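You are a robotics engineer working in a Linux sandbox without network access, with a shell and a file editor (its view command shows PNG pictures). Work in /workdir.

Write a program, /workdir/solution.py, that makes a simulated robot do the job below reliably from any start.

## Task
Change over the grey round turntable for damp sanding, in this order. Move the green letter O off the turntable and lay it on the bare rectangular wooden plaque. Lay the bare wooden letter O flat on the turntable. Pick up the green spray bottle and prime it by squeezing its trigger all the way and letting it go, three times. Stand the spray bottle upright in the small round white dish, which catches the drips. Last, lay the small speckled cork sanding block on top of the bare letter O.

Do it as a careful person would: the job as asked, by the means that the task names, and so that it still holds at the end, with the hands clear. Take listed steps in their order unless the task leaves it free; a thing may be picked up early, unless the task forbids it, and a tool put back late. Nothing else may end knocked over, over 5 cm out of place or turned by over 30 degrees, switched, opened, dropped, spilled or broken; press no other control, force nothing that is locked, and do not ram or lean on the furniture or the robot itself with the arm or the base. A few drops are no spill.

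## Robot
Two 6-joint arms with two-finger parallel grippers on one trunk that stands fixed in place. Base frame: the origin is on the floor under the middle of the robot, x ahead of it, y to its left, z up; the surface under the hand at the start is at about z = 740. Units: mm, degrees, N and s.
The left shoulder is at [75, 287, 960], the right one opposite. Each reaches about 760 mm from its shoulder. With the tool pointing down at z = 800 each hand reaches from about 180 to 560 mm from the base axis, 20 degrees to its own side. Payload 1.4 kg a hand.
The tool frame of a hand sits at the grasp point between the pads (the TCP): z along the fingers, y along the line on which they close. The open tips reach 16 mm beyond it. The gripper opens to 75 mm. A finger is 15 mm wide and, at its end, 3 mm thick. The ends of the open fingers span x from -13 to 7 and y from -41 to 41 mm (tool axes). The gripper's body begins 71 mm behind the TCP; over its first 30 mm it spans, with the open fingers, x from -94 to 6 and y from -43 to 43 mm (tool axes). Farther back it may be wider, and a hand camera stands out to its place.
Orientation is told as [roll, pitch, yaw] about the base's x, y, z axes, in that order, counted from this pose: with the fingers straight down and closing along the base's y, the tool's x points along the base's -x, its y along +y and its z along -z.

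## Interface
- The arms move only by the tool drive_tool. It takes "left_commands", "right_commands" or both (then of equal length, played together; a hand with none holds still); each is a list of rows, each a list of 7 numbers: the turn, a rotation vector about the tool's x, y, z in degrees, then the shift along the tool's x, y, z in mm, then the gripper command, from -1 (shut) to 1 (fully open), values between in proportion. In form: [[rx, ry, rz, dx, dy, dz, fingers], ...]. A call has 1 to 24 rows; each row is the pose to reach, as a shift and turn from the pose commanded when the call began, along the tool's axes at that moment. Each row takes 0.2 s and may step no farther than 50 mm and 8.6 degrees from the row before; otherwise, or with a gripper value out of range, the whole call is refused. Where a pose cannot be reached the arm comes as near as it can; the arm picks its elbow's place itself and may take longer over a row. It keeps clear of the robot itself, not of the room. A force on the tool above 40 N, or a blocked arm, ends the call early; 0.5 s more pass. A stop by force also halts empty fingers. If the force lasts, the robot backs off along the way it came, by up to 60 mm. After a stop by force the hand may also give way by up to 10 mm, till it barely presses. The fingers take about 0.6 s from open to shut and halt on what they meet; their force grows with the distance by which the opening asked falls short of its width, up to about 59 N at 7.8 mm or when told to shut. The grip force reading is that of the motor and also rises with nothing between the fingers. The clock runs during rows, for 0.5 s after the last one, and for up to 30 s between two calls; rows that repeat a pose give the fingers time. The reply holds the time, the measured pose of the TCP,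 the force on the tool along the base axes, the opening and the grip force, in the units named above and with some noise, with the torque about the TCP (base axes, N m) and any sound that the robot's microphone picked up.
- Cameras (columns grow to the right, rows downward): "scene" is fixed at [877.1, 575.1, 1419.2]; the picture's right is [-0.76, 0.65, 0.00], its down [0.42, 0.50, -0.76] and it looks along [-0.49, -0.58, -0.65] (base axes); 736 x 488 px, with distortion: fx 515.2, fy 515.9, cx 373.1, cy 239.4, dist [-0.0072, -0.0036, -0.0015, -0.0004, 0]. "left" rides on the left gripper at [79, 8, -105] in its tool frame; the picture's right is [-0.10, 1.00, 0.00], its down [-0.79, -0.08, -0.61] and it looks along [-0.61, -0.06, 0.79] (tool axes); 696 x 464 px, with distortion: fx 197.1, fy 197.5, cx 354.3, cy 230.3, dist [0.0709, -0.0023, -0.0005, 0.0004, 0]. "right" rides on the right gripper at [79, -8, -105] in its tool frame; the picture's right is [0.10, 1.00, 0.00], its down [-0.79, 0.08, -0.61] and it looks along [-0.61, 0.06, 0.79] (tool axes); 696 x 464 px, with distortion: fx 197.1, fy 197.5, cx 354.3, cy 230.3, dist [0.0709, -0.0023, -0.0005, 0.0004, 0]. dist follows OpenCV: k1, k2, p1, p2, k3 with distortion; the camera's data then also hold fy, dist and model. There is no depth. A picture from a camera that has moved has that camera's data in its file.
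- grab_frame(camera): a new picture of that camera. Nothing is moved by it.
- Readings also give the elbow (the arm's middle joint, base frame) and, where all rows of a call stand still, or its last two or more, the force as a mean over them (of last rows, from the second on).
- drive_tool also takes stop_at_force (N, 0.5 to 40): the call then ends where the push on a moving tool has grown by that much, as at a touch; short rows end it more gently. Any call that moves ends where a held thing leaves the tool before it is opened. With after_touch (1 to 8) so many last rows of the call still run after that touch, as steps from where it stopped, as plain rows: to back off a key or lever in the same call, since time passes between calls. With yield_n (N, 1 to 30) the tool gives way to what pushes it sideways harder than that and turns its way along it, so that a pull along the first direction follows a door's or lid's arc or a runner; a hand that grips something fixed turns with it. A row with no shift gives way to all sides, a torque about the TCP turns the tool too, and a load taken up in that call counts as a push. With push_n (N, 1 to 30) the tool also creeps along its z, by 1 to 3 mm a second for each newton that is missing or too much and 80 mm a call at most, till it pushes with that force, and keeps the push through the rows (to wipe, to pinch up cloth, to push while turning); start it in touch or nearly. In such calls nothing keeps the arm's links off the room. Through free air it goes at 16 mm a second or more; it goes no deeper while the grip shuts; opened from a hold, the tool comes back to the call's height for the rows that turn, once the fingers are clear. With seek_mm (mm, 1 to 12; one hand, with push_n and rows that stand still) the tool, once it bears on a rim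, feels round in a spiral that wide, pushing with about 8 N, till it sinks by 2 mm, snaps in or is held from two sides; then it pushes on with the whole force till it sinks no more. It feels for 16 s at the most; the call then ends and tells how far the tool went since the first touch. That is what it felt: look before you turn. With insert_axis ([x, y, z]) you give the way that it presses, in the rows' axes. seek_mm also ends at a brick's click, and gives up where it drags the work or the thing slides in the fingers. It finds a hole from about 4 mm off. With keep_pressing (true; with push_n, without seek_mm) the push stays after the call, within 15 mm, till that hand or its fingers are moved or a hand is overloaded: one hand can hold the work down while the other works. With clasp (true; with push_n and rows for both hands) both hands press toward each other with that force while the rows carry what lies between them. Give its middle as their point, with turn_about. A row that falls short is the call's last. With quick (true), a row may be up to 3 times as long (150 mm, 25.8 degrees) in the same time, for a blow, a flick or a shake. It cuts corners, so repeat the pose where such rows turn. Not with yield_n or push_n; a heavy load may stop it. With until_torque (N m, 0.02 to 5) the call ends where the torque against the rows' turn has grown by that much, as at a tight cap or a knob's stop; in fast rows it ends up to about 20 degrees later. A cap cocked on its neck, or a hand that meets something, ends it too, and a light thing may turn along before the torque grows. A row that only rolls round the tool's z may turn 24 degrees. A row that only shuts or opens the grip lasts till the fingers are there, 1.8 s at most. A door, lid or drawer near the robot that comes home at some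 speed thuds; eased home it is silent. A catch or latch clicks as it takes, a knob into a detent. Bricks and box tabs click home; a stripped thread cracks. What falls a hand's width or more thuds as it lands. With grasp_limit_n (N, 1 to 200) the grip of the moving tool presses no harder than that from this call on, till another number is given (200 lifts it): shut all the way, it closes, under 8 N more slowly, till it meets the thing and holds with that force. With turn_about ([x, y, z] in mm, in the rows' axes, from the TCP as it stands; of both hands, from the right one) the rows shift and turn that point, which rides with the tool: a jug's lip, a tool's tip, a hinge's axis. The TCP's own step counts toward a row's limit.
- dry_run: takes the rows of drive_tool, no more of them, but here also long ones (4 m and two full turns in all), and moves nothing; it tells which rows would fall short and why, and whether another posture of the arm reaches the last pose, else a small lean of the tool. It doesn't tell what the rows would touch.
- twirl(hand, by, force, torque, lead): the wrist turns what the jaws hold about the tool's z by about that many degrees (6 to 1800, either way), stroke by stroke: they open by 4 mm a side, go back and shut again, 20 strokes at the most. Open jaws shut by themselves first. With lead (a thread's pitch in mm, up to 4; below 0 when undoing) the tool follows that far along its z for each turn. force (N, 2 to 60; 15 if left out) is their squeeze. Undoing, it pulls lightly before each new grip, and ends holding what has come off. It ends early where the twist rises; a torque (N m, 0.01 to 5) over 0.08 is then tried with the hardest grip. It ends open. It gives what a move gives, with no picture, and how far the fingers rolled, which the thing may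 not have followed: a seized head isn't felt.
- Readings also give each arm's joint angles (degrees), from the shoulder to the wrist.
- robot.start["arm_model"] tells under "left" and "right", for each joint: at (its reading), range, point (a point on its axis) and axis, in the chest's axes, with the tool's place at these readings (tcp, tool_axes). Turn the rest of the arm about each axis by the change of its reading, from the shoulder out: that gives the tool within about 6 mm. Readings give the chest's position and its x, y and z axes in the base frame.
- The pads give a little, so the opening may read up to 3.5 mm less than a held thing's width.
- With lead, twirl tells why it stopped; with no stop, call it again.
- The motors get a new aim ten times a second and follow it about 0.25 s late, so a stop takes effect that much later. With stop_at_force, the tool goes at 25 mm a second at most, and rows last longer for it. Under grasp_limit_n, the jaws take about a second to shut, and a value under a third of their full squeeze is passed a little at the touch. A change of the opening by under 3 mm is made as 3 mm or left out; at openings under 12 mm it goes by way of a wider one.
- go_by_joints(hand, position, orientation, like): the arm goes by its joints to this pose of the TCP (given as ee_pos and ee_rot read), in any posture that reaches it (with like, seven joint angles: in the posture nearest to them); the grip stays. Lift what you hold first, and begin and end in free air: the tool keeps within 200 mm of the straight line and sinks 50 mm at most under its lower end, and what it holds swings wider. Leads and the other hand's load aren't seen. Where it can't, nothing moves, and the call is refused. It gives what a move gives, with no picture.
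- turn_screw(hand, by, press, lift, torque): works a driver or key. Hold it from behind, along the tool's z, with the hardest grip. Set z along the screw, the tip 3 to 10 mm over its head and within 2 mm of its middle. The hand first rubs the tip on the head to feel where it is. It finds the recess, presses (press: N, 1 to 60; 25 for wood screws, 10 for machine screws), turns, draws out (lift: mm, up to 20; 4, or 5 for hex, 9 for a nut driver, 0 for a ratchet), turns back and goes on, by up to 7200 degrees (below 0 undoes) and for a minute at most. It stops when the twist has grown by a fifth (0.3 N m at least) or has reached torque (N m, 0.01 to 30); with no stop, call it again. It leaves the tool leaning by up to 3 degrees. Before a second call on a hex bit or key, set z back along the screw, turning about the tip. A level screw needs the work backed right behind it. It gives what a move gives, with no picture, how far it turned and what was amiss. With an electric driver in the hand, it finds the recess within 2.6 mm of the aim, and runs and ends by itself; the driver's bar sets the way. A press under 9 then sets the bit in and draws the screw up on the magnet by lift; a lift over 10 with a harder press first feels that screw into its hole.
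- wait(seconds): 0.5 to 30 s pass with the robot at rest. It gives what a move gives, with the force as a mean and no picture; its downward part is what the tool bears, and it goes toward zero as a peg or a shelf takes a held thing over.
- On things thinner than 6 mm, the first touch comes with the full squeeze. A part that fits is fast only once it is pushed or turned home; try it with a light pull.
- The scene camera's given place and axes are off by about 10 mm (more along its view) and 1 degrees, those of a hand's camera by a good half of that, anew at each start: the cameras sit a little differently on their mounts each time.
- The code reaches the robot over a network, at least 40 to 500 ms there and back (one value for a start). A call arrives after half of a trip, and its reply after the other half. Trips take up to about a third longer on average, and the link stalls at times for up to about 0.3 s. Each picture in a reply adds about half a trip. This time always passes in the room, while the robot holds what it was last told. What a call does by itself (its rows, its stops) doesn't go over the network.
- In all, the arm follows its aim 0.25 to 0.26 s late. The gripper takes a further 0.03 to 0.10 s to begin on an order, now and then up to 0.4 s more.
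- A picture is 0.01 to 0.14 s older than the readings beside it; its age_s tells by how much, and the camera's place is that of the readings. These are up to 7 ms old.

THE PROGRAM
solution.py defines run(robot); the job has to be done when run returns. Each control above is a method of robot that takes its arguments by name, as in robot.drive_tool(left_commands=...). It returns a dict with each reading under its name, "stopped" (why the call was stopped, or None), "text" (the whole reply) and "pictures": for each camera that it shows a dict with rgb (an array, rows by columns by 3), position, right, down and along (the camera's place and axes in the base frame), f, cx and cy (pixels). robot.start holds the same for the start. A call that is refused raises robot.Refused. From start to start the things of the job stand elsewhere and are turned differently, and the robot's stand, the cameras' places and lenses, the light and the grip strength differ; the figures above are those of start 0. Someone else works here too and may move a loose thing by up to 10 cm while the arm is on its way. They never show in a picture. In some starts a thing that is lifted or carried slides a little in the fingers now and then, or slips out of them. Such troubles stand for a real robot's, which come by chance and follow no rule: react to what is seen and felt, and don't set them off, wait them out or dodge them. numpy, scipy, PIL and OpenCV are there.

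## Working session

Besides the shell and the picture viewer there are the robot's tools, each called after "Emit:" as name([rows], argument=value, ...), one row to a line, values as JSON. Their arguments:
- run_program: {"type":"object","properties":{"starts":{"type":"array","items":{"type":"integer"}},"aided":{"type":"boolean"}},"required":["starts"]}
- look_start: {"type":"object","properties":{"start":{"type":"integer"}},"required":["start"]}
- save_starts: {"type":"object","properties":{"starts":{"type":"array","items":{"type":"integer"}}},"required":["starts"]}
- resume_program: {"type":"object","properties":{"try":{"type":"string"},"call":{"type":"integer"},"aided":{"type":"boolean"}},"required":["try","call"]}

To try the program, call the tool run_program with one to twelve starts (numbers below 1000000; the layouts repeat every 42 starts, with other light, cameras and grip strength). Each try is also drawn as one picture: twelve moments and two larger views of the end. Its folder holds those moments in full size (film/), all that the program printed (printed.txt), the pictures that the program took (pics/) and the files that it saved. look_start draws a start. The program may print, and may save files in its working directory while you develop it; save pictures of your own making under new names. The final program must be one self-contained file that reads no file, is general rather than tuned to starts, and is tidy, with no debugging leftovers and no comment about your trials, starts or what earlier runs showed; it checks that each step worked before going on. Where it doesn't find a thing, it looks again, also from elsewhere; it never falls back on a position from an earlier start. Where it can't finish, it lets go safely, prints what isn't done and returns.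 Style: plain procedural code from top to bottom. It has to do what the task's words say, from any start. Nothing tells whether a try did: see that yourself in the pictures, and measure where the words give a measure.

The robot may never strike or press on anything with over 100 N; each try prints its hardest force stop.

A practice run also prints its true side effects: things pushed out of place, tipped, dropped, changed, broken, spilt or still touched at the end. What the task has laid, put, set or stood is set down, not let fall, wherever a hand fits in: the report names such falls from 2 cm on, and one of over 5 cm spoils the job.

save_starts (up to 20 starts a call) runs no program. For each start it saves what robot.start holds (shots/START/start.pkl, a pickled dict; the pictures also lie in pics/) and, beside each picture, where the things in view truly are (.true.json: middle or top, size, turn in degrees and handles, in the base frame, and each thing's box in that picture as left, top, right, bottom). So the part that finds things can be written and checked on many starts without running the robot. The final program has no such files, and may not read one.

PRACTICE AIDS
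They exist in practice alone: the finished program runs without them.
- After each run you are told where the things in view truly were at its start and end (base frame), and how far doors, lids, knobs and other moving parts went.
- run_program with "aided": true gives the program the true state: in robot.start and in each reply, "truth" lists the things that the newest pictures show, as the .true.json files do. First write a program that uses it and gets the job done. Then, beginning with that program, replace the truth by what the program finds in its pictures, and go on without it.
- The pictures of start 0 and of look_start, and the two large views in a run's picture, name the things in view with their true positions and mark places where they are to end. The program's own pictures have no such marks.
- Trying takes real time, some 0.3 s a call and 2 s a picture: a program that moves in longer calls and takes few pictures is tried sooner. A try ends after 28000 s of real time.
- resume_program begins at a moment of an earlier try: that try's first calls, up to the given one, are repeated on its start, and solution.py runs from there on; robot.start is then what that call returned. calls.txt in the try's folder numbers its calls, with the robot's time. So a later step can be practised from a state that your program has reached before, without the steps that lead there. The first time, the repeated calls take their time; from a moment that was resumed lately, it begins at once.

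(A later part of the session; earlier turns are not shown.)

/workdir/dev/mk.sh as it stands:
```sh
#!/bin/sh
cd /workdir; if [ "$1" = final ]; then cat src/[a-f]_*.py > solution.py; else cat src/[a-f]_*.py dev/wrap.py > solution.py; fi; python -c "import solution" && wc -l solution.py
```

Emit:
run_program(starts=[54,96,138], aided=true)

```text
start 54: the program ran to its end; ended at 6 s after 6 calls; force stops 0; side effects: none; picture: runs/051_start54/film.png
truly, at the start (base frame, mm): ring letter middle [579.0, 363.0, 813.0], turned 22.0 degrees; bare plaque middle [560.0, 560.0, 749.0], turned 0.0 degrees; bare oh letter middle [399.0, 139.0, 755.0], turned 164.0 degrees; banding wheel top top [590.0, 360.0, 798.0], turned -90.0 degrees; water mister middle [266.0, 372.0, 854.0], turned 0.0 degrees; small spray bottle trigger middle [236.0, 378.0, 921.0], turned to -0.0 degrees (shut 0.0, open 20.0); mixing dish middle [379.0, 618.0, 754.0], turned 7.0 degrees; sanding block middle [396.0, 352.0, 755.0], turned -157.0 degrees; filler crumb middle [319.0, -298.0, 741.0], turned -90.0 degrees; stencilled serif letter middle [363.0, -343.0, 755.0], turned -90.0 degrees; mosaic letter middle [468.0, -177.0, 755.0], turned -90.0 degrees; daisy letter middle [488.0, -476.0, 758.0], turned -90.0 degrees; tub lid middle [554.0, -339.0, 789.0], turned -144.0 degrees; filler tub middle [554.0, -339.0, 765.0], turned -144.0 degrees; banding wheel head middle [590.0, 360.0, 792.0], turned to -0.0 degrees (shut 0.0, open 360.0); banding wheel middle [590.0, 360.0, 762.0], turned -90.0 degrees
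truly, at the end (base frame, mm): ring letter middle [579.0, 363.0, 813.0], turned 22.0 degrees; bare plaque middle [560.0, 560.0, 749.0], turned 0.0 degrees; bare oh letter middle [399.0, 139.0, 755.0], turned 164.0 degrees; banding wheel top top [590.0, 360.0, 798.0], turned -90.0 degrees; water mister middle [266.0, 364.0, 852.0], turned -2.0 degrees; small spray bottle trigger middle [235.0, 365.0, 920.0], turned to -0.0 degrees (shut 0.0, open 20.0); mixing dish middle [379.0, 618.0, 754.0], turned 7.0 degrees; sanding block middle [396.0, 352.0, 755.0], turned -157.0 degrees; filler crumb middle [319.0, -298.0, 741.0], turned -90.0 degrees; stencilled serif letter middle [363.0, -343.0, 755.0], turned -90.0 degrees; mosaic letter middle [468.0, -177.0, 755.0], turned -90.0 degrees; daisy letter middle [488.0, -476.0, 758.0], turned -90.0 degrees; tub lid middle [554.0, -339.0, 789.0], turned -144.0 degrees; filler tub middle [554.0, -339.0, 765.0], turned -144.0 degrees; stencilled tee letter middle [465.0, -51.0, 755.0], turned -90.0 degrees; banding wheel head middle [590.0, 360.0, 792.0], turned to -0.0 degrees (shut 0.0, open 360.0)
truly, parts that move: small spray bottle trigger turns from 0 (shut) to 20 (open) degrees: -0 at the start, -0 to -0 on the way, -0 at the end; banding wheel head turns from 0 (shut) to 360 (open) degrees: -0 at the start, -0 to -0 on the way, -0 at the end
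[([266.0, 364.0, 852.0], 0)] [ -0. -51. 163.  28.  90. -16.]
[([266.0, 364.0, 852.0], 0)] [ -1. -67. 164.  -5.  89. -16.]
[([266.0, 364.0, 852.0], 0)] [ -1. -67. 164.  -5.  89. -16.]

start 96: the program ran to its end; ended at 7 s after 6 calls; force stops 0; side effects: none; picture: runs/051_start96/film.png
truly, at the start (base frame, mm): ring letter middle [579.0, 363.0, 813.0], turned 22.0 degrees; bare plaque middle [560.0, 560.0, 749.0], turned 0.0 degrees; bare oh letter middle [399.0, 139.0, 755.0], turned 164.0 degrees; banding wheel top top [590.0, 360.0, 798.0], turned -90.0 degrees; water mister middle [266.0, 372.0, 853.0], turned -1.0 degrees; small spray bottle trigger middle [236.0, 378.0, 921.0], turned to -0.0 degrees (shut 0.0, open 20.0); mixing dish middle [379.0, 618.0, 754.0], turned 7.0 degrees; sanding block middle [396.0, 352.0, 755.0], turned -157.0 degrees; filler crumb middle [319.0, -298.0, 741.0], turned -90.0 degrees; stencilled serif letter middle [363.0, -343.0, 755.0], turned -90.0 degrees; mosaic letter middle [468.0, -177.0, 755.0], turned -90.0 degrees; daisy letter middle [488.0, -476.0, 758.0], turned -90.0 degrees; tub lid middle [554.0, -339.0, 789.0], turned -144.0 degrees; filler tub middle [554.0, -339.0, 765.0], turned -144.0 degrees; banding wheel head middle [590.0, 360.0, 792.0], turned to -0.0 degrees (shut 0.0, open 360.0); banding wheel middle [590.0, 360.0, 762.0], turned -90.0 degrees
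truly, at the end (base frame, mm): ring letter middle [579.0, 363.0, 813.0], turned 22.0 degrees; bare plaque middle [560.0, 560.0, 749.0], turned 0.0 degrees; bare oh letter middle [399.0, 139.0, 755.0], turned 164.0 degrees; banding wheel top top [590.0, 360.0, 798.0], turned -90.0 degrees; water mister middle [266.0, 364.0, 852.0], turned -3.0 degrees; small spray bottle trigger middle [235.0, 365.0, 920.0], turned to -0.0 degrees (shut 0.0, open 20.0); mixing dish middle [379.0, 618.0, 754.0], turned 7.0 degrees; sanding block middle [396.0, 352.0, 755.0], turned -157.0 degrees; filler crumb middle [319.0, -298.0, 741.0], turned -90.0 degrees; stencilled serif letter middle [363.0, -343.0, 755.0], turned -90.0 degrees; mosaic letter middle [468.0, -177.0, 755.0], turned -90.0 degrees; daisy letter middle [488.0, -476.0, 758.0], turned -90.0 degrees; tub lid middle [554.0, -339.0, 789.0], turned -144.0 degrees; filler tub middle [554.0, -339.0, 765.0], turned -144.0 degrees; stencilled tee letter middle [465.0, -51.0, 755.0], turned -90.0 degrees; banding wheel head middle [590.0, 360.0, 792.0], turned to -0.0 degrees (shut 0.0, open 360.0)
truly, parts that move: small spray bottle trigger turns from 0 (shut) to 20 (open) degrees: -0 at the start, -0 to -0 on the way, -0 at the end; banding wheel head turns from 0 (shut) to 360 (open) degrees: -0 at the start, -0 to -0 on the way, -0 at the end
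[([266.0, 364.0, 852.0], 0)] [ -0. -51. 164.  28.  90. -16.]
[([266.0, 364.0, 852.0], 0)] [ -0. -68. 164.  -4.  89. -16.]
[([266.0, 364.0, 852.0], 0)] [ -0. -68. 164.  -4.  89. -16.]

start 138: the program ran to its end; ended at 7 s after 6 calls; force stops 0; side effects: none; picture: runs/051_start138/film.png
truly, at the start (base frame, mm): ring letter middle [579.0, 363.0, 813.0], turned 22.0 degrees; bare plaque middle [560.0, 560.0, 749.0], turned 0.0 degrees; bare oh letter middle [399.0, 139.0, 755.0], turned 164.0 degrees; banding wheel top top [590.0, 360.0, 798.0], turned -90.0 degrees; water mister middle [266.0, 372.0, 854.0], turned 0.0 degrees; small spray bottle trigger middle [236.0, 378.0, 921.0], turned to -0.0 degrees (shut 0.0, open 20.0); mixing dish middle [379.0, 618.0, 754.0], turned 7.0 degrees; sanding block middle [396.0, 352.0, 755.0], turned -157.0 degrees; filler crumb middle [319.0, -298.0, 741.0], turned -90.0 degrees; stencilled serif letter middle [363.0, -343.0, 755.0], turned -90.0 degrees; mosaic letter middle [468.0, -177.0, 755.0], turned -90.0 degrees; daisy letter middle [488.0, -476.0, 758.0], turned -90.0 degrees; tub lid middle [554.0, -339.0, 789.0], turned -144.0 degrees; filler tub middle [554.0, -339.0, 765.0], turned -144.0 degrees; banding wheel head middle [590.0, 360.0, 792.0], turned to -0.0 degrees (shut 0.0, open 360.0); banding wheel middle [590.0, 360.0, 762.0], turned -90.0 degrees
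truly, at the end (base frame, mm): ring letter middle [579.0, 363.0, 813.0], turned 22.0 degrees; bare plaque middle [560.0, 560.0, 749.0], turned 0.0 degrees; bare oh letter middle [399.0, 139.0, 755.0], turned 164.0 degrees; banding wheel top top [590.0, 360.0, 798.0], turned -90.0 degrees; water mister middle [266.0, 364.0, 852.0], turned -2.0 degrees; small spray bottle trigger middle [235.0, 365.0, 920.0], turned to -0.0 degrees (shut 0.0, open 20.0); mixing dish middle [379.0, 618.0, 754.0], turned 7.0 degrees; sanding block middle [396.0, 352.0, 755.0], turned -157.0 degrees; filler crumb middle [319.0, -298.0, 741.0], turned -90.0 degrees; stencilled serif letter middle [363.0, -343.0, 755.0], turned -90.0 degrees; mosaic letter middle [468.0, -177.0, 755.0], turned -90.0 degrees; daisy letter middle [488.0, -476.0, 758.0], turned -90.0 degrees; tub lid middle [554.0, -339.0, 789.0], turned -144.0 degrees; filler tub middle [554.0, -339.0, 765.0], turned -144.0 degrees; stencilled tee letter middle [465.0, -51.0, 755.0], turned -90.0 degrees; banding wheel head middle [590.0, 360.0, 792.0], turned to -0.0 degrees (shut 0.0, open 360.0)
truly, parts that move: small spray bottle trigger turns from 0 (shut) to 20 (open) degrees: -0 at the start, -0 to -0 on the way, -0 at the end; banding wheel head turns from 0 (shut) to 360 (open) degrees: -0 at the start, -0 to -0 on the way, -0 at the end
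[([266.0, 364.0, 852.0], 0)] [ -0. -51. 164.  28.  90. -16.]
[([266.0, 364.0, 852.0], 0)] [  0. -67. 164.  -4.  90. -16.]
[([266.0, 364.0, 852.0], 0)] [  0. -67. 164.  -4.  90. -16.]
```

```bash
cd /workdir; dev/mk.sh; grep -n "_EARLY=\|_SLIPS=" solution.py; awk 'length>120' src/*.py
```

```text
2019 solution.py
1920:_SLIPS=[]
2013:_EARLY={}
```

Emit:
run_program(starts=[2035,2036,2037,2038,2039,2040,2041,2042,2043,2045,2046,2047])

```text
start 2035: the program ran to its end; ended at 577 s after 339 calls; force stops 0; side effects: none; picture: runs/052_start2035/film.png
truly, at the start (base frame, mm): ring letter middle [597.0, -148.0, 813.0], turned -51.0 degrees; bare plaque middle [703.0, -20.0, 749.0], turned 151.0 degrees; bare oh letter middle [342.0, -216.0, 755.0], turned 157.0 degrees; banding wheel top top [601.0, -163.0, 798.0], turned -135.0 degrees; water mister middle [437.0, -8.0, 852.0], turned 46.0 degrees; small spray bottle trigger middle [415.0, -30.0, 920.0], turned to -0.0 degrees (shut 0.0, open 20.0); mixing dish middle [634.0, 167.0, 754.0], turned 52.0 degrees; sanding block middle [330.0, 13.0, 755.0], turned -115.0 degrees; stencilled tee letter middle [222.0, -365.0, 755.0], turned -135.0 degrees; banding wheel head middle [601.0, -163.0, 792.0], turned to -0.0 degrees (shut 0.0, open 360.0); banding wheel middle [601.0, -163.0, 762.0], turned -135.0 degrees; mosaic letter middle [135.0, -457.0, 755.0], turned -135.0 degrees; grey paintbrush middle [457.0, -532.0, 746.0], turned -57.0 degrees; jar lid middle [319.0, -624.0, 819.0], turned 160.0 degrees
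truly, at the end (base frame, mm): ring letter middle [718.0, -8.0, 773.0], turned -70.0 degrees; bare plaque middle [704.0, -19.0, 749.0], turned 151.0 degrees; bare oh letter middle [603.0, -163.0, 813.0], turned 98.0 degrees; water mister middle [644.0, 170.0, 861.0], turned 179.0 degrees; small spray bottle trigger middle [675.0, 172.0, 929.0], turned to -0.0 degrees (shut 0.0, open 20.0); mixing dish middle [634.0, 167.0, 754.0], turned 52.0 degrees; sanding block middle [607.0, -161.0, 844.0], turned -170.0 degrees; jar lid middle [319.0, -624.0, 819.0], turned 160.0 degrees; sage paint jar middle [319.0, -624.0, 782.0], turned 160.0 degrees; mosaic letter middle [135.0, -457.0, 755.0], turned -135.0 degrees; stencilled tee letter middle [222.0, -365.0, 755.0], turned -135.0 degrees; tub lid middle [81.0, -632.0, 789.0], turned 171.0 degrees; filler tub middle [81.0, -632.0, 765.0], turned 171.0 degrees; black paintbrush middle [262.0, -789.0, 829.0], turned -174.0 degrees; grey paintbrush middle [457.0, -532.0, 746.0], turned -57.0 degrees; jar lid middle [113.0, -775.0, 805.0], turned -142.0 degrees
truly, parts that move: small spray bottle trigger turns from 0 (shut) to 20 (open) degrees: -0 at the start, -0 to 20 on the way, -0 at the end; banding wheel head turns from 0 (shut) to 360 (open) degrees: -0 at the start, -1.8 to -0 on the way, -1.7 at the end
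Trouble: the bare O is not where it was
The turntable is changed over.

start 2036: the program ran to its end; ended at 596 s after 296 calls; force stops 0; side effects: none; picture: runs/052_start2036/film.png
truly, at the start (base frame, mm): ring letter middle [568.0, -155.0, 813.0], turned -130.0 degrees; bare plaque middle [692.0, -3.0, 749.0], turned -49.0 degrees; bare oh letter middle [382.0, -233.0, 755.0], turned -119.0 degrees; banding wheel top top [601.0, -163.0, 798.0], turned -135.0 degrees; water mister middle [468.0, 97.0, 852.0], turned 120.0 degrees; small spray bottle trigger middle [483.0, 71.0, 920.0], turned to -0.0 degrees (shut 0.0, open 20.0); mixing dish middle [576.0, 201.0, 754.0], turned -15.0 degrees; sanding block middle [298.0, -28.0, 755.0], turned -158.0 degrees; stencilled tee letter middle [222.0, -365.0, 755.0], turned -135.0 degrees; banding wheel head middle [601.0, -163.0, 792.0], turned to -0.0 degrees (shut 0.0, open 360.0); banding wheel middle [601.0, -163.0, 762.0], turned -135.0 degrees; mosaic letter middle [135.0, -457.0, 755.0], turned -135.0 degrees
truly, at the end (base frame, mm): ring letter middle [692.0, 11.0, 773.0], turned -64.0 degrees; bare plaque middle [692.0, -3.0, 749.0], turned -49.0 degrees; bare oh letter middle [602.0, -164.0, 813.0], turned -72.0 degrees; water mister middle [585.0, 199.0, 862.0], turned 179.0 degrees; small spray bottle trigger middle [615.0, 195.0, 929.0], turned to -0.0 degrees (shut 0.0, open 20.0); mixing dish middle [577.0, 201.0, 754.0], turned -15.0 degrees; sanding block middle [606.0, -164.0, 844.0], turned -46.0 degrees; jar lid middle [319.0, -624.0, 819.0], turned 160.0 degrees; sage paint jar middle [319.0, -624.0, 782.0], turned 160.0 degrees; mosaic letter middle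 [135.0, -457.0, 755.0], turned -135.0 degrees; stencilled tee letter middle [222.0, -365.0, 755.0], turned -135.0 degrees; tub lid middle [81.0, -632.0, 789.0], turned 171.0 degrees; filler tub middle [81.0, -632.0, 765.0], turned 171.0 degrees; black paintbrush middle [263.0, -789.0, 829.0], turned -174.0 degrees; grey paintbrush middle [457.0, -532.0, 746.0], turned -57.0 degrees; jar lid middle [114.0, -775.0, 805.0], turned -142.0 degrees
truly, parts that move: small spray bottle trigger turns from 0 (shut) to 20 (open) degrees: -0 at the start, -0 to 20 on the way, -0 at the end; banding wheel head turns from 0 (shut) to 360 (open) degrees: -0 at the start, -1.2 to 2.4 on the way, 2.4 at the end
Trouble: the bottle slipped out of the left hand
Trouble: the block is not where it was
The turntable is changed over.

start 2037: the program ran to its end; ended at 415 s after 222 calls; force stops 0; side effects: none; picture: runs/052_start2037/film.png
truly, at the start (base frame, mm): ring letter middle [559.0, 341.0, 813.0], turned -3.0 degrees; bare plaque middle [573.0, 530.0, 749.0], turned 158.0 degrees; bare oh letter middle [325.0, 153.0, 755.0], turned -97.0 degrees; banding wheel top top [540.0, 360.0, 798.0], turned -90.0 degrees; water mister middle [357.0, 547.0, 852.0], turned -175.0 degrees; small spray bottle trigger middle [387.0, 549.0, 920.0], turned to -0.0 degrees (shut 0.0, open 20.0); mixing dish middle [207.0, 560.0, 754.0], turned 178.0 degrees; sanding block middle [218.0, 351.0, 755.0], turned 145.0 degrees; stencilled tee letter middle [415.0, -51.0, 755.0], turned -90.0 degrees; mosaic letter middle [418.0, -177.0, 755.0], turned -90.0 degrees; banding wheel head middle [540.0, 360.0, 792.0], turned to 0.0 degrees (shut 0.0, open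 360.0); banding wheel middle [540.0, 360.0, 762.0], turned -90.0 degrees; filler crumb middle [269.0, -298.0, 741.0], turned -90.0 degrees; stencilled serif letter middle [313.0, -343.0, 755.0], turned -90.0 degrees
truly, at the end (base frame, mm): ring letter middle [574.0, 533.0, 773.0], turned -106.0 degrees; bare plaque middle [573.0, 530.0, 749.0], turned 158.0 degrees; bare oh letter middle [540.0, 361.0, 813.0], turned -94.0 degrees; water mister middle [216.0, 563.0, 861.0], turned -163.0 degrees; small spray bottle trigger middle [246.0, 572.0, 929.0], turned to -0.0 degrees (shut 0.0, open 20.0); mixing dish middle [208.0, 560.0, 754.0], turned 178.0 degrees; sanding block middle [538.0, 364.0, 844.0], turned 75.0 degrees; stencilled serif letter middle [313.0, -343.0, 755.0], turned -90.0 degrees; daisy letter middle [438.0, -476.0, 758.0], turned -90.0 degrees; filler crumb middle [269.0, -298.0, 741.0], turned -90.0 degrees; flowered mug middle [511.0, -645.0, 791.0], turned -154.0 degrees; tub lid middle [504.0, -339.0, 789.0], turned -144.0 degrees; filler tub middle [504.0, -339.0, 765.0], turned -144.0 degrees; patterned dish middle [252.0, -814.0, 750.0], turned 166.0 degrees; banding wheel head middle [540.0, 360.0, 792.0], turned to 1.8 degrees (shut 0.0, open 360.0); bare aitch letter middle [490.0, 685.0, 755.0], turned -93.0 degrees
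truly, parts that move: small spray bottle trigger turns from 0 (shut) to 20 (open) degrees: -0 at the start, -0 to 20 on the way, -0 at the end; banding wheel head turns from 0 (shut) to 360 (open) degrees: 0 at the start, 0 to 1.9 on the way, 1.8 at the end
The turntable is changed over.

start 2038: the program ran to its end; ended at 476 s after 230 calls; force stops 0; side effects: none; picture: runs/052_start2038/film.png
truly, at the start (base frame, mm): ring letter middle [618.0, -157.0, 813.0], turned 34.0 degrees; bare plaque middle [663.0, 13.0, 749.0], turned 126.0 degrees; bare oh letter middle [368.0, -181.0, 755.0], turned 58.0 degrees; banding wheel top top [601.0, -163.0, 798.0], turned -135.0 degrees; water mister middle [381.0, 55.0, 852.0], turned 125.0 degrees; small spray bottle trigger middle [399.0, 30.0, 920.0], turned to -0.0 degrees (shut 0.0, open 20.0); mixing dish middle [595.0, 211.0, 754.0], turned -124.0 degrees; sanding block middle [481.0, -32.0, 755.0], turned 132.0 degrees; stencilled tee letter middle [222.0, -365.0, 755.0], turned -135.0 degrees; banding wheel head middle [601.0, -163.0, 792.0], turned to 0.0 degrees (shut 0.0, open 360.0); mosaic letter middle [135.0, -457.0, 755.0], turned -135.0 degrees; banding wheel middle [601.0, -163.0, 762.0], turned -135.0 degrees
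truly, at the end (base frame, mm): ring letter middle [664.0, 14.0, 773.0], turned 68.0 degrees; bare plaque middle [664.0, 13.0, 749.0], turned 126.0 degrees; bare oh letter middle [604.0, -163.0, 813.0], turned 105.0 degrees; water mister middle [605.0, 209.0, 861.0], turned 176.0 degrees; small spray bottle trigger middle [636.0, 207.0, 929.0], turned to -0.0 degrees (shut 0.0, open 20.0); mixing dish middle [597.0, 211.0, 754.0], turned -125.0 degrees; sanding block middle [608.0, -163.0, 844.0], turned -166.0 degrees; jar lid middle [319.0, -624.0, 819.0], turned 160.0 degrees; sage paint jar middle [319.0, -624.0, 782.0], turned 160.0 degrees; mosaic letter middle [135.0, -457.0, 755.0], turned -135.0 degrees; stencilled tee letter middle [222.0, -365.0, 755.0], turned -135.0 degrees; tub lid middle [81.0, -632.0, 789.0], turned 171.0 degrees; filler tub middle [81.0, -632.0, 765.0], turned 171.0 degrees; black paintbrush middle [263.0, -789.0, 829.0], turned -174.0 degrees; grey paintbrush middle [457.0, -532.0, 746.0], turned -57.0 degrees; jar lid middle [114.0, -775.0, 805.0], turned -142.0 degrees
truly, parts that move: small spray bottle trigger turns from 0 (shut) to 20 (open) degrees: -0 at the start, -0 to 20 on the way, -0 at the end; banding wheel head turns from 0 (shut) to 360 (open) degrees: 0 at the start, 0 to 6.7 on the way, 6.7 at the end
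The turntable is changed over.

start 2039: the program ran to its end; ended at 575 s after 361 calls; force stops 0; side effects: none; picture: runs/052_start2039/film.png
truly, at the start (base frame, mm): ring letter middle [643.0, -114.0, 813.0], turned 136.0 degrees; bare plaque middle [678.0, 97.0, 749.0], turned 135.0 degrees; bare oh letter middle [295.0, -87.0, 755.0], turned -174.0 degrees; banding wheel top top [636.0, -127.0, 798.0], turned -135.0 degrees; water mister middle [380.0, 69.0, 852.0], turned 56.0 degrees; small spray bottle trigger middle [363.0, 44.0, 920.0], turned to -0.0 degrees (shut 0.0, open 20.0); mixing dish middle [612.0, 302.0, 754.0], turned -105.0 degrees; sanding block middle [486.0, -31.0, 755.0], turned -100.0 degrees; stencilled tee letter middle [257.0, -330.0, 755.0], turned -135.0 degrees; banding wheel head middle [636.0, -127.0, 792.0], turned to -0.0 degrees (shut 0.0, open 360.0); banding wheel middle [636.0, -127.0, 762.0], turned -135.0 degrees; mosaic letter middle [170.0, -421.0, 755.0], turned -135.0 degrees
truly, at the end (base frame, mm): ring letter middle [674.0, 96.0, 773.0], turned -135.0 degrees; bare plaque middle [679.0, 97.0, 749.0], turned 135.0 degrees; bare oh letter middle [638.0, -130.0, 813.0], turned 93.0 degrees; water mister middle [622.0, 301.0, 862.0], turned 178.0 degrees; small spray bottle trigger middle [652.0, 300.0, 930.0], turned to -0.0 degrees (shut 0.0, open 20.0); mixing dish middle [614.0, 302.0, 754.0], turned -105.0 degrees; sanding block middle [644.0, -130.0, 844.0], turned -174.0 degrees; jar lid middle [355.0, -589.0, 819.0], turned 160.0 degrees; tub lid middle [117.0, -596.0, 789.0], turned 171.0 degrees; sage paint jar middle [355.0, -589.0, 782.0], turned 160.0 degrees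; mosaic letter middle [170.0, -421.0, 755.0], turned -135.0 degrees; black paintbrush middle [298.0, -753.0, 829.0], turned -174.0 degrees; stencilled tee letter middle [257.0, -330.0, 755.0], turned -135.0 degrees; jar lid middle [149.0, -739.0, 805.0], turned -142.0 degrees; bottle cap middle [207.0, -846.0, 934.0], turned -164.0 degrees; rinse tub middle [281.0, -764.0, 804.0], turned -167.0 degrees
truly, parts that move: small spray bottle trigger turns from 0 (shut) to 20 (open) degrees: -0 at the start, -0 to 20 on the way, -0 at the end; banding wheel head turns from 0 (shut) to 360 (open) degrees: -0 at the start, -0 to 4.1 on the way, 4.1 at the end
The turntable is changed over.

start 2040: the program ran to its end; ended at 472 s after 238 calls; force stops 0; side effects: none; picture: runs/052_start2040/film.png
truly, at the start (base frame, mm): ring letter middle [585.0, -169.0, 813.0], turned 136.0 degrees; bare plaque middle [689.0, 8.0, 749.0], turned -55.0 degrees; bare oh letter middle [356.0, -228.0, 755.0], turned 52.0 degrees; banding wheel top top [601.0, -163.0, 798.0], turned -135.0 degrees; water mister middle [422.0, 76.0, 852.0], turned -25.0 degrees; small spray bottle trigger middle [394.0, 90.0, 920.0], turned to -0.0 degrees (shut 0.0, open 20.0); mixing dish middle [588.0, 222.0, 754.0], turned -106.0 degrees; sanding block middle [489.0, -57.0, 755.0], turned -34.0 degrees; stencilled tee letter middle [222.0, -365.0, 755.0], turned -135.0 degrees; banding wheel head middle [601.0, -163.0, 792.0], turned to -0.0 degrees (shut 0.0, open 360.0); banding wheel middle [601.0, -163.0, 762.0], turned -135.0 degrees; mosaic letter middle [135.0, -457.0, 755.0], turned -135.0 degrees; grey paintbrush middle [457.0, -532.0, 746.0], turned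 -57.0 degrees; jar lid middle [319.0, -624.0, 819.0], turned 160.0 degrees
truly, at the end (base frame, mm): ring letter middle [677.0, 18.0, 773.0], turned 106.0 degrees; bare plaque middle [690.0, 9.0, 749.0], turned -55.0 degrees; bare oh letter middle [602.0, -164.0, 813.0], turned 90.0 degrees; banding wheel top top [601.0, -163.0, 798.0], turned -123.0 degrees; water mister middle [580.0, 226.0, 861.0], turned -30.0 degrees; small spray bottle trigger middle [552.0, 242.0, 929.0], turned to -0.0 degrees (shut 0.0, open 20.0); mixing dish middle [589.0, 222.0, 754.0], turned -106.0 degrees; sanding block middle [605.0, -165.0, 844.0], turned 0.0 degrees; jar lid middle [319.0, -624.0, 819.0], turned 160.0 degrees; sage paint jar middle [319.0, -624.0, 782.0], turned 160.0 degrees; mosaic letter middle [135.0, -457.0, 755.0], turned -135.0 degrees; stencilled tee letter middle [222.0, -365.0, 755.0], turned -135.0 degrees; tub lid middle [81.0, -632.0, 789.0], turned 171.0 degrees; filler tub middle [81.0, -632.0, 765.0], turned 171.0 degrees; black paintbrush middle [262.0, -789.0, 829.0], turned -174.0 degrees; grey paintbrush middle [457.0, -532.0, 746.0], turned -57.0 degrees
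truly, parts that move: small spray bottle trigger turns from 0 (shut) to 20 (open) degrees: -0 at the start, -0 to 20 on the way, -0 at the end; banding wheel head turns from 0 (shut) to 360 (open) degrees: -0 at the start, -0 to 13.4 on the way, 11.8 at the end
Trouble: the green O is not where it was
The turntable is changed over.

start 2041: the program ran to its end; ended at 475 s after 265 calls; force stops 0; side effects: none; picture: runs/052_start2041/film.png
truly, at the start (base frame, mm): ring letter middle [687.0, -18.0, 813.0], turned -42.0 degrees; bare plaque middle [635.0, 137.0, 749.0], turned 4.0 degrees; bare oh letter middle [587.0, -224.0, 755.0], turned 28.0 degrees; banding wheel top top [690.0, -40.0, 798.0], turned -90.0 degrees; water mister middle [367.0, 63.0, 852.0], turned -174.0 degrees; small spray bottle trigger middle [398.0, 66.0, 920.0], turned to -0.0 degrees (shut 0.0, open 20.0); mixing dish middle [442.0, 345.0, 754.0], turned -60.0 degrees; sanding block middle [511.0, -54.0, 755.0], turned 173.0 degrees
truly, at the end (base frame, mm): ring letter middle [636.0, 137.0, 773.0], turned -86.0 degrees; bare plaque middle [636.0, 137.0, 749.0], turned 4.0 degrees; bare oh letter middle [676.0, -39.0, 813.0], turned 96.0 degrees; water mister middle [451.0, 348.0, 862.0], turned -149.0 degrees; small spray bottle trigger middle [479.0, 362.0, 929.0], turned to -0.0 degrees (shut 0.0, open 20.0); mixing dish middle [443.0, 345.0, 754.0], turned -61.0 degrees; sanding block middle [683.0, -34.0, 844.0], turned -163.0 degrees; stencilled serif letter middle [463.0, -743.0, 755.0], turned -90.0 degrees; mosaic letter middle [568.0, -577.0, 755.0], turned -90.0 degrees
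truly, parts that move: small spray bottle trigger turns from 0 (shut) to 20 (open) degrees: -0 at the start, -0 to 20 on the way, -0 at the end; banding wheel head turns from 0 (shut) to 360 (open) degrees: -0 at the start, -0.3 to 0.6 on the way, 0.3 at the end; glue gun trigger turns from 0 (shut) to 22 (open) degrees: -0 at the start, -0 to -0 on the way, -0 at the end
The turntable is changed over.

start 2042: the program ran to its end; ended at 621 s after 281 calls; force stops 0; side effects: none; picture: runs/052_start2042/film.png
truly, at the start (base frame, mm): ring letter middle [503.0, 303.0, 813.0], turned 177.0 degrees; bare plaque middle [579.0, 490.0, 749.0], turned 174.0 degrees; bare oh letter middle [386.0, 91.0, 755.0], turned -12.0 degrees; banding wheel top top [540.0, 310.0, 798.0], turned -90.0 degrees; water mister middle [389.0, 471.0, 852.0], turned 103.0 degrees; small spray bottle trigger middle [396.0, 441.0, 920.0], turned to -0.0 degrees (shut 0.0, open 20.0); mixing dish middle [312.0, 641.0, 754.0], turned -61.0 degrees; sanding block middle [301.0, 360.0, 755.0], turned 81.0 degrees; mosaic letter middle [418.0, -227.0, 755.0], turned -90.0 degrees; tub lid middle [504.0, -389.0, 789.0], turned -144.0 degrees; stencilled serif letter middle [313.0, -393.0, 755.0], turned -90.0 degrees; filler tub middle [504.0, -389.0, 765.0], turned -144.0 degrees; stencilled tee letter middle [415.0, -101.0, 755.0], turned -90.0 degrees; daisy letter middle [438.0, -526.0, 758.0], turned -90.0 degrees; jar lid middle [667.0, -216.0, 819.0], turned -155.0 degrees; jar lid middle [628.0, -467.0, 805.0], turned -97.0 degrees
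truly, at the end (base frame, mm): ring letter middle [578.0, 489.0, 773.0], turned 84.0 degrees; bare plaque middle [579.0, 490.0, 749.0], turned 174.0 degrees; bare oh letter middle [540.0, 312.0, 813.0], turned 68.0 degrees; water mister middle [307.0, 636.0, 862.0], turned 30.0 degrees; small spray bottle trigger middle [282.0, 619.0, 930.0], turned to -0.0 degrees (shut 0.0, open 20.0); mixing dish middle [312.0, 641.0, 754.0], turned -61.0 degrees; sanding block middle [541.0, 311.0, 844.0], turned -22.0 degrees; stencilled serif letter middle [313.0, -393.0, 755.0], turned -90.0 degrees; daisy letter middle [438.0, -526.0, 758.0], turned -90.0 degrees; tub lid middle [504.0, -389.0, 789.0], turned -144.0 degrees; bare aitch letter middle [490.0, 635.0, 755.0], turned -93.0 degrees; filler tub middle [504.0, -389.0, 765.0], turned -144.0 degrees; flowered mug middle [511.0, -695.0, 791.0], turned -154.0 degrees; mosaic letter middle [418.0, -227.0, 755.0], turned -90.0 degrees; banding wheel head middle [540.0, 310.0, 792.0], turned to 1.4 degrees (shut 0.0, open 360.0)
truly, parts that move: small spray bottle trigger turns from 0 (shut) to 20 (open) degrees: -0 at the start, -0 to 20 on the way, -0 at the end; banding wheel head turns from 0 (shut) to 360 (open) degrees: -0 at the start, -0 to 1.4 on the way, 1.4 at the end; glue gun trigger turns from 0 (shut) to 22 (open) degrees: -0 at the start, -0 to -0 on the way, -0 at the end
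The turntable is changed over.

start 2043: the program ran to its end; ended at 405 s after 248 calls; force stops 0; side effects: none; picture: runs/052_start2043/film.png
truly, at the start (base frame, mm): ring letter middle [547.0, -197.0, 813.0], turned -143.0 degrees; bare plaque middle [654.0, -47.0, 749.0], turned 117.0 degrees; bare oh letter middle [304.0, -232.0, 755.0], turned -117.0 degrees; banding wheel top top [566.0, -198.0, 798.0], turned -135.0 degrees; water mister middle [544.0, 85.0, 852.0], turned -72.0 degrees; small spray bottle trigger middle [535.0, 114.0, 920.0], turned to -0.0 degrees (shut 0.0, open 20.0); mixing dish middle [488.0, 235.0, 754.0], turned -47.0 degrees; sanding block middle [264.0, -47.0, 755.0], turned 79.0 degrees; jar lid middle [284.0, -659.0, 819.0], turned 160.0 degrees; stencilled tee letter middle [187.0, -400.0, 755.0], turned -135.0 degrees; mosaic letter middle [100.0, -492.0, 755.0], turned -135.0 degrees; sage paint jar middle [284.0, -659.0, 782.0], turned 160.0 degrees; grey paintbrush middle [422.0, -567.0, 746.0], turned -57.0 degrees; tub lid middle [46.0, -667.0, 789.0], turned 171.0 degrees; crumpled glove middle [387.0, -684.0, 746.0]; filler tub middle [46.0, -667.0, 765.0], turned 171.0 degrees
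truly, at the end (base frame, mm): ring letter middle [660.0, -31.0, 773.0], turned -93.0 degrees; bare plaque middle [656.0, -47.0, 749.0], turned 117.0 degrees; bare oh letter middle [565.0, -199.0, 813.0], turned -57.0 degrees; water mister middle [482.0, 230.0, 862.0], turned 17.0 degrees; small spray bottle trigger middle [454.0, 221.0, 930.0], turned to -0.0 degrees (shut 0.0, open 20.0); mixing dish middle [488.0, 235.0, 754.0], turned -48.0 degrees; sanding block middle [565.0, -198.0, 844.0], turned 32.0 degrees; jar lid middle [284.0, -659.0, 819.0], turned 160.0 degrees; stencilled tee letter middle [187.0, -400.0, 755.0], turned -135.0 degrees; sage paint jar middle [284.0, -659.0, 782.0], turned 160.0 degrees; mosaic letter middle [100.0, -492.0, 755.0], turned -135.0 degrees; grey paintbrush middle [422.0, -567.0, 746.0], turned -57.0 degrees; tub lid middle [46.0, -667.0, 789.0], turned 171.0 degrees; crumpled glove middle [387.0, -684.0, 746.0]; filler tub middle [46.0, -667.0, 765.0], turned 171.0 degrees; black paintbrush middle [227.0, -824.0, 829.0], turned -174.0 degrees
truly, parts that move: small spray bottle trigger turns from 0 (shut) to 20 (open) degrees: -0 at the start, -0 to 20 on the way, -0 at the end; banding wheel head turns from 0 (shut) to 360 (open) degrees: -0 at the start, -0.8 to 0.1 on the way, -0.8 at the end
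The turntable is changed over.

start 2045: the program ran to its end; ended at 545 s after 377 calls; force stops 0; side effects: none; picture: runs/052_start2045/film.png
truly, at the start (base frame, mm): ring letter middle [605.0, -146.0, 813.0], turned 21.0 degrees; bare plaque middle [725.0, -47.0, 749.0], turned -61.0 degrees; bare oh letter middle [280.0, -83.0, 755.0], turned 29.0 degrees; banding wheel top top [601.0, -163.0, 798.0], turned -135.0 degrees; water mister middle [586.0, 71.0, 852.0], turned -37.0 degrees; small spray bottle trigger middle [562.0, 89.0, 920.0], turned to -0.0 degrees (shut 0.0, open 20.0); mixing dish middle [554.0, 258.0, 754.0], turned 109.0 degrees; sanding block middle [422.0, -16.0, 755.0], turned -153.0 degrees; jar lid middle [319.0, -624.0, 819.0], turned 160.0 degrees; stencilled tee letter middle [222.0, -365.0, 755.0], turned -135.0 degrees; mosaic letter middle [135.0, -457.0, 755.0], turned -135.0 degrees; sage paint jar middle [319.0, -624.0, 782.0], turned 160.0 degrees; tub lid middle [81.0, -632.0, 789.0], turned 171.0 degrees; grey paintbrush middle [457.0, -532.0, 746.0], turned -57.0 degrees; filler tub middle [81.0, -632.0, 765.0], turned 171.0 degrees; crumpled glove middle [423.0, -648.0, 746.0]
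truly, at the end (base frame, mm): ring letter middle [720.0, -27.0, 773.0], turned 39.0 degrees; bare plaque middle [726.0, -47.0, 749.0], turned -61.0 degrees; bare oh letter middle [601.0, -164.0, 813.0], turned -86.0 degrees; banding wheel top top [601.0, -163.0, 798.0], turned -132.0 degrees; water mister middle [546.0, 263.0, 861.0], turned 1.0 degrees; small spray bottle trigger middle [515.0, 267.0, 929.0], turned to -0.0 degrees (shut 0.0, open 20.0); mixing dish middle [554.0, 258.0, 754.0], turned 109.0 degrees; sanding block middle [605.0, -164.0, 844.0], turned -177.0 degrees; jar lid middle [319.0, -624.0, 819.0], turned 160.0 degrees; sage paint jar middle [319.0, -624.0, 782.0], turned 160.0 degrees; mosaic letter middle [135.0, -457.0, 755.0], turned -135.0 degrees; stencilled tee letter middle [222.0, -365.0, 755.0], turned -135.0 degrees; tub lid middle [81.0, -632.0, 789.0], turned 171.0 degrees; filler tub middle [81.0, -632.0, 765.0], turned 171.0 degrees; black paintbrush middle [262.0, -789.0, 829.0], turned -174.0 degrees; grey paintbrush middle [457.0, -532.0, 746.0], turned -57.0 degrees
truly, parts that move: small spray bottle trigger turns from 0 (shut) to 20 (open) degrees: -0 at the start, -0 to 20 on the way, -0 at the end; banding wheel head turns from 0 (shut) to 360 (open) degrees: -0 at the start, -0 to 2.8 on the way, 2.8 at the end
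Trouble: the block is not where it was
The turntable is changed over.

start 2046: the program ran to its end; ended at 541 s after 259 calls; force stops 0; side effects: none; picture: runs/052_start2046/film.png
truly, at the start (base frame, mm): ring letter middle [586.0, -165.0, 813.0], turned 145.0 degrees; bare plaque middle [721.0, 0.0, 749.0], turned -45.0 degrees; bare oh letter middle [315.0, -172.0, 755.0], turned -57.0 degrees; banding wheel top top [601.0, -163.0, 798.0], turned -135.0 degrees; water mister middle [513.0, 114.0, 852.0], turned -60.0 degrees; small spray bottle trigger middle [498.0, 140.0, 920.0], turned to -0.0 degrees (shut 0.0, open 20.0); mixing dish middle [572.0, 251.0, 754.0], turned 154.0 degrees; sanding block middle [443.0, -79.0, 755.0], turned 155.0 degrees; jar lid middle [319.0, -624.0, 819.0], turned 160.0 degrees; stencilled tee letter middle [222.0, -365.0, 755.0], turned -135.0 degrees; mosaic letter middle [135.0, -457.0, 755.0], turned -135.0 degrees; sage paint jar middle [319.0, -624.0, 782.0], turned 160.0 degrees; tub lid middle [81.0, -632.0, 789.0], turned 171.0 degrees; grey paintbrush middle [457.0, -532.0, 746.0], turned -57.0 degrees; filler tub middle [81.0, -632.0, 765.0], turned 171.0 degrees; crumpled glove middle [423.0, -648.0, 746.0]
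truly, at the end (base frame, mm): ring letter middle [709.0, 5.0, 773.0], turned 109.0 degrees; bare plaque middle [724.0, 1.0, 749.0], turned -46.0 degrees; bare oh letter middle [601.0, -165.0, 813.0], turned -73.0 degrees; water mister middle [561.0, 252.0, 861.0], turned -39.0 degrees; small spray bottle trigger middle [534.0, 270.0, 928.0], turned to -0.0 degrees (shut 0.0, open 20.0); mixing dish middle [573.0, 251.0, 754.0], turned 154.0 degrees; sanding block middle [608.0, -164.0, 844.0], turned -165.0 degrees; jar lid middle [319.0, -624.0, 819.0], turned 160.0 degrees; sage paint jar middle [319.0, -624.0, 782.0], turned 160.0 degrees; mosaic letter middle [135.0, -457.0, 755.0], turned -135.0 degrees; stencilled tee letter middle [222.0, -365.0, 755.0], turned -135.0 degrees; tub lid middle [81.0, -632.0, 789.0], turned 171.0 degrees; filler tub middle [81.0, -632.0, 765.0], turned 171.0 degrees; black paintbrush middle [263.0, -789.0, 829.0], turned -174.0 degrees; grey paintbrush middle [457.0, -532.0, 746.0], turned -57.0 degrees; jar lid middle [114.0, -775.0, 805.0], turned -142.0 degrees
truly, parts that move: small spray bottle trigger turns from 0 (shut) to 20 (open) degrees: -0 at the start, -0 to 20 on the way, -0 at the end; banding wheel head turns from 0 (shut) to 360 (open) degrees: -0 at the start, -3.3 to -0 on the way, -0.5 at the end
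The turntable is changed over.

start 2047: the program ran to its end; ended at 796 s after 470 calls; force stops 0; side effects: none; picture: runs/052_start2047/film.png
truly, at the start (base frame, mm): ring letter middle [637.0, -98.0, 813.0], turned -29.0 degrees; bare plaque middle [711.0, 35.0, 749.0], turned -28.0 degrees; bare oh letter middle [308.0, -64.0, 755.0], turned -125.0 degrees; banding wheel top top [636.0, -127.0, 798.0], turned -135.0 degrees; water mister middle [524.0, 112.0, 852.0], turned -45.0 degrees; small spray bottle trigger middle [503.0, 134.0, 920.0], turned to -0.0 degrees (shut 0.0, open 20.0); mixing dish middle [568.0, 231.0, 754.0], turned 5.0 degrees; sanding block middle [375.0, 100.0, 755.0], turned -170.0 degrees; jar lid middle [355.0, -589.0, 819.0], turned 160.0 degrees; mosaic letter middle [170.0, -421.0, 755.0], turned -135.0 degrees; stencilled tee letter middle [257.0, -330.0, 755.0], turned -135.0 degrees; sage paint jar middle [355.0, -589.0, 782.0], turned 160.0 degrees; tub lid middle [117.0, -596.0, 789.0], turned 171.0 degrees; filler tub middle [117.0, -596.0, 765.0], turned 171.0 degrees; grey paintbrush middle [492.0, -497.0, 746.0], turned -57.0 degrees; black paintbrush middle [298.0, -753.0, 829.0], turned -174.0 degrees
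truly, at the end (base frame, mm): ring letter middle [705.0, 41.0, 773.0], turned 57.0 degrees; bare plaque middle [712.0, 35.0, 749.0], turned -27.0 degrees; bare oh letter middle [640.0, -129.0, 813.0], turned -65.0 degrees; water mister middle [562.0, 238.0, 861.0], turned -52.0 degrees; small spray bottle trigger middle [542.0, 262.0, 929.0], turned to -0.0 degrees (shut 0.0, open 20.0); mixing dish middle [569.0, 231.0, 754.0], turned 6.0 degrees; sanding block middle [644.0, -129.0, 844.0], turned -154.0 degrees; jar lid middle [355.0, -589.0, 819.0], turned 160.0 degrees; tub lid middle [117.0, -596.0, 789.0], turned 171.0 degrees; sage paint jar middle [355.0, -589.0, 782.0], turned 160.0 degrees; mosaic letter middle [170.0, -421.0, 755.0], turned -135.0 degrees; filler tub middle [117.0, -596.0, 765.0], turned 171.0 degrees; black paintbrush middle [298.0, -753.0, 829.0], turned -174.0 degrees; stencilled tee letter middle [257.0, -330.0, 755.0], turned -135.0 degrees; jar lid middle [149.0, -739.0, 805.0], turned -142.0 degrees; bottle cap middle [207.0, -846.0, 934.0], turned -164.0 degrees
truly, parts that move: small spray bottle trigger turns from 0 (shut) to 20 (open) degrees: -0 at the start, -0 to 20 on the way, -0 at the end; banding wheel head turns from 0 (shut) to 360 (open) degrees: -0 at the start, -2 to 3.4 on the way, -0.1 at the end
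Trouble: the green O slipped out of the right hand
Trouble: the green O slipped out of the right hand
Trouble: the bottle does not rest well on the dish
The turntable is changed over.
```

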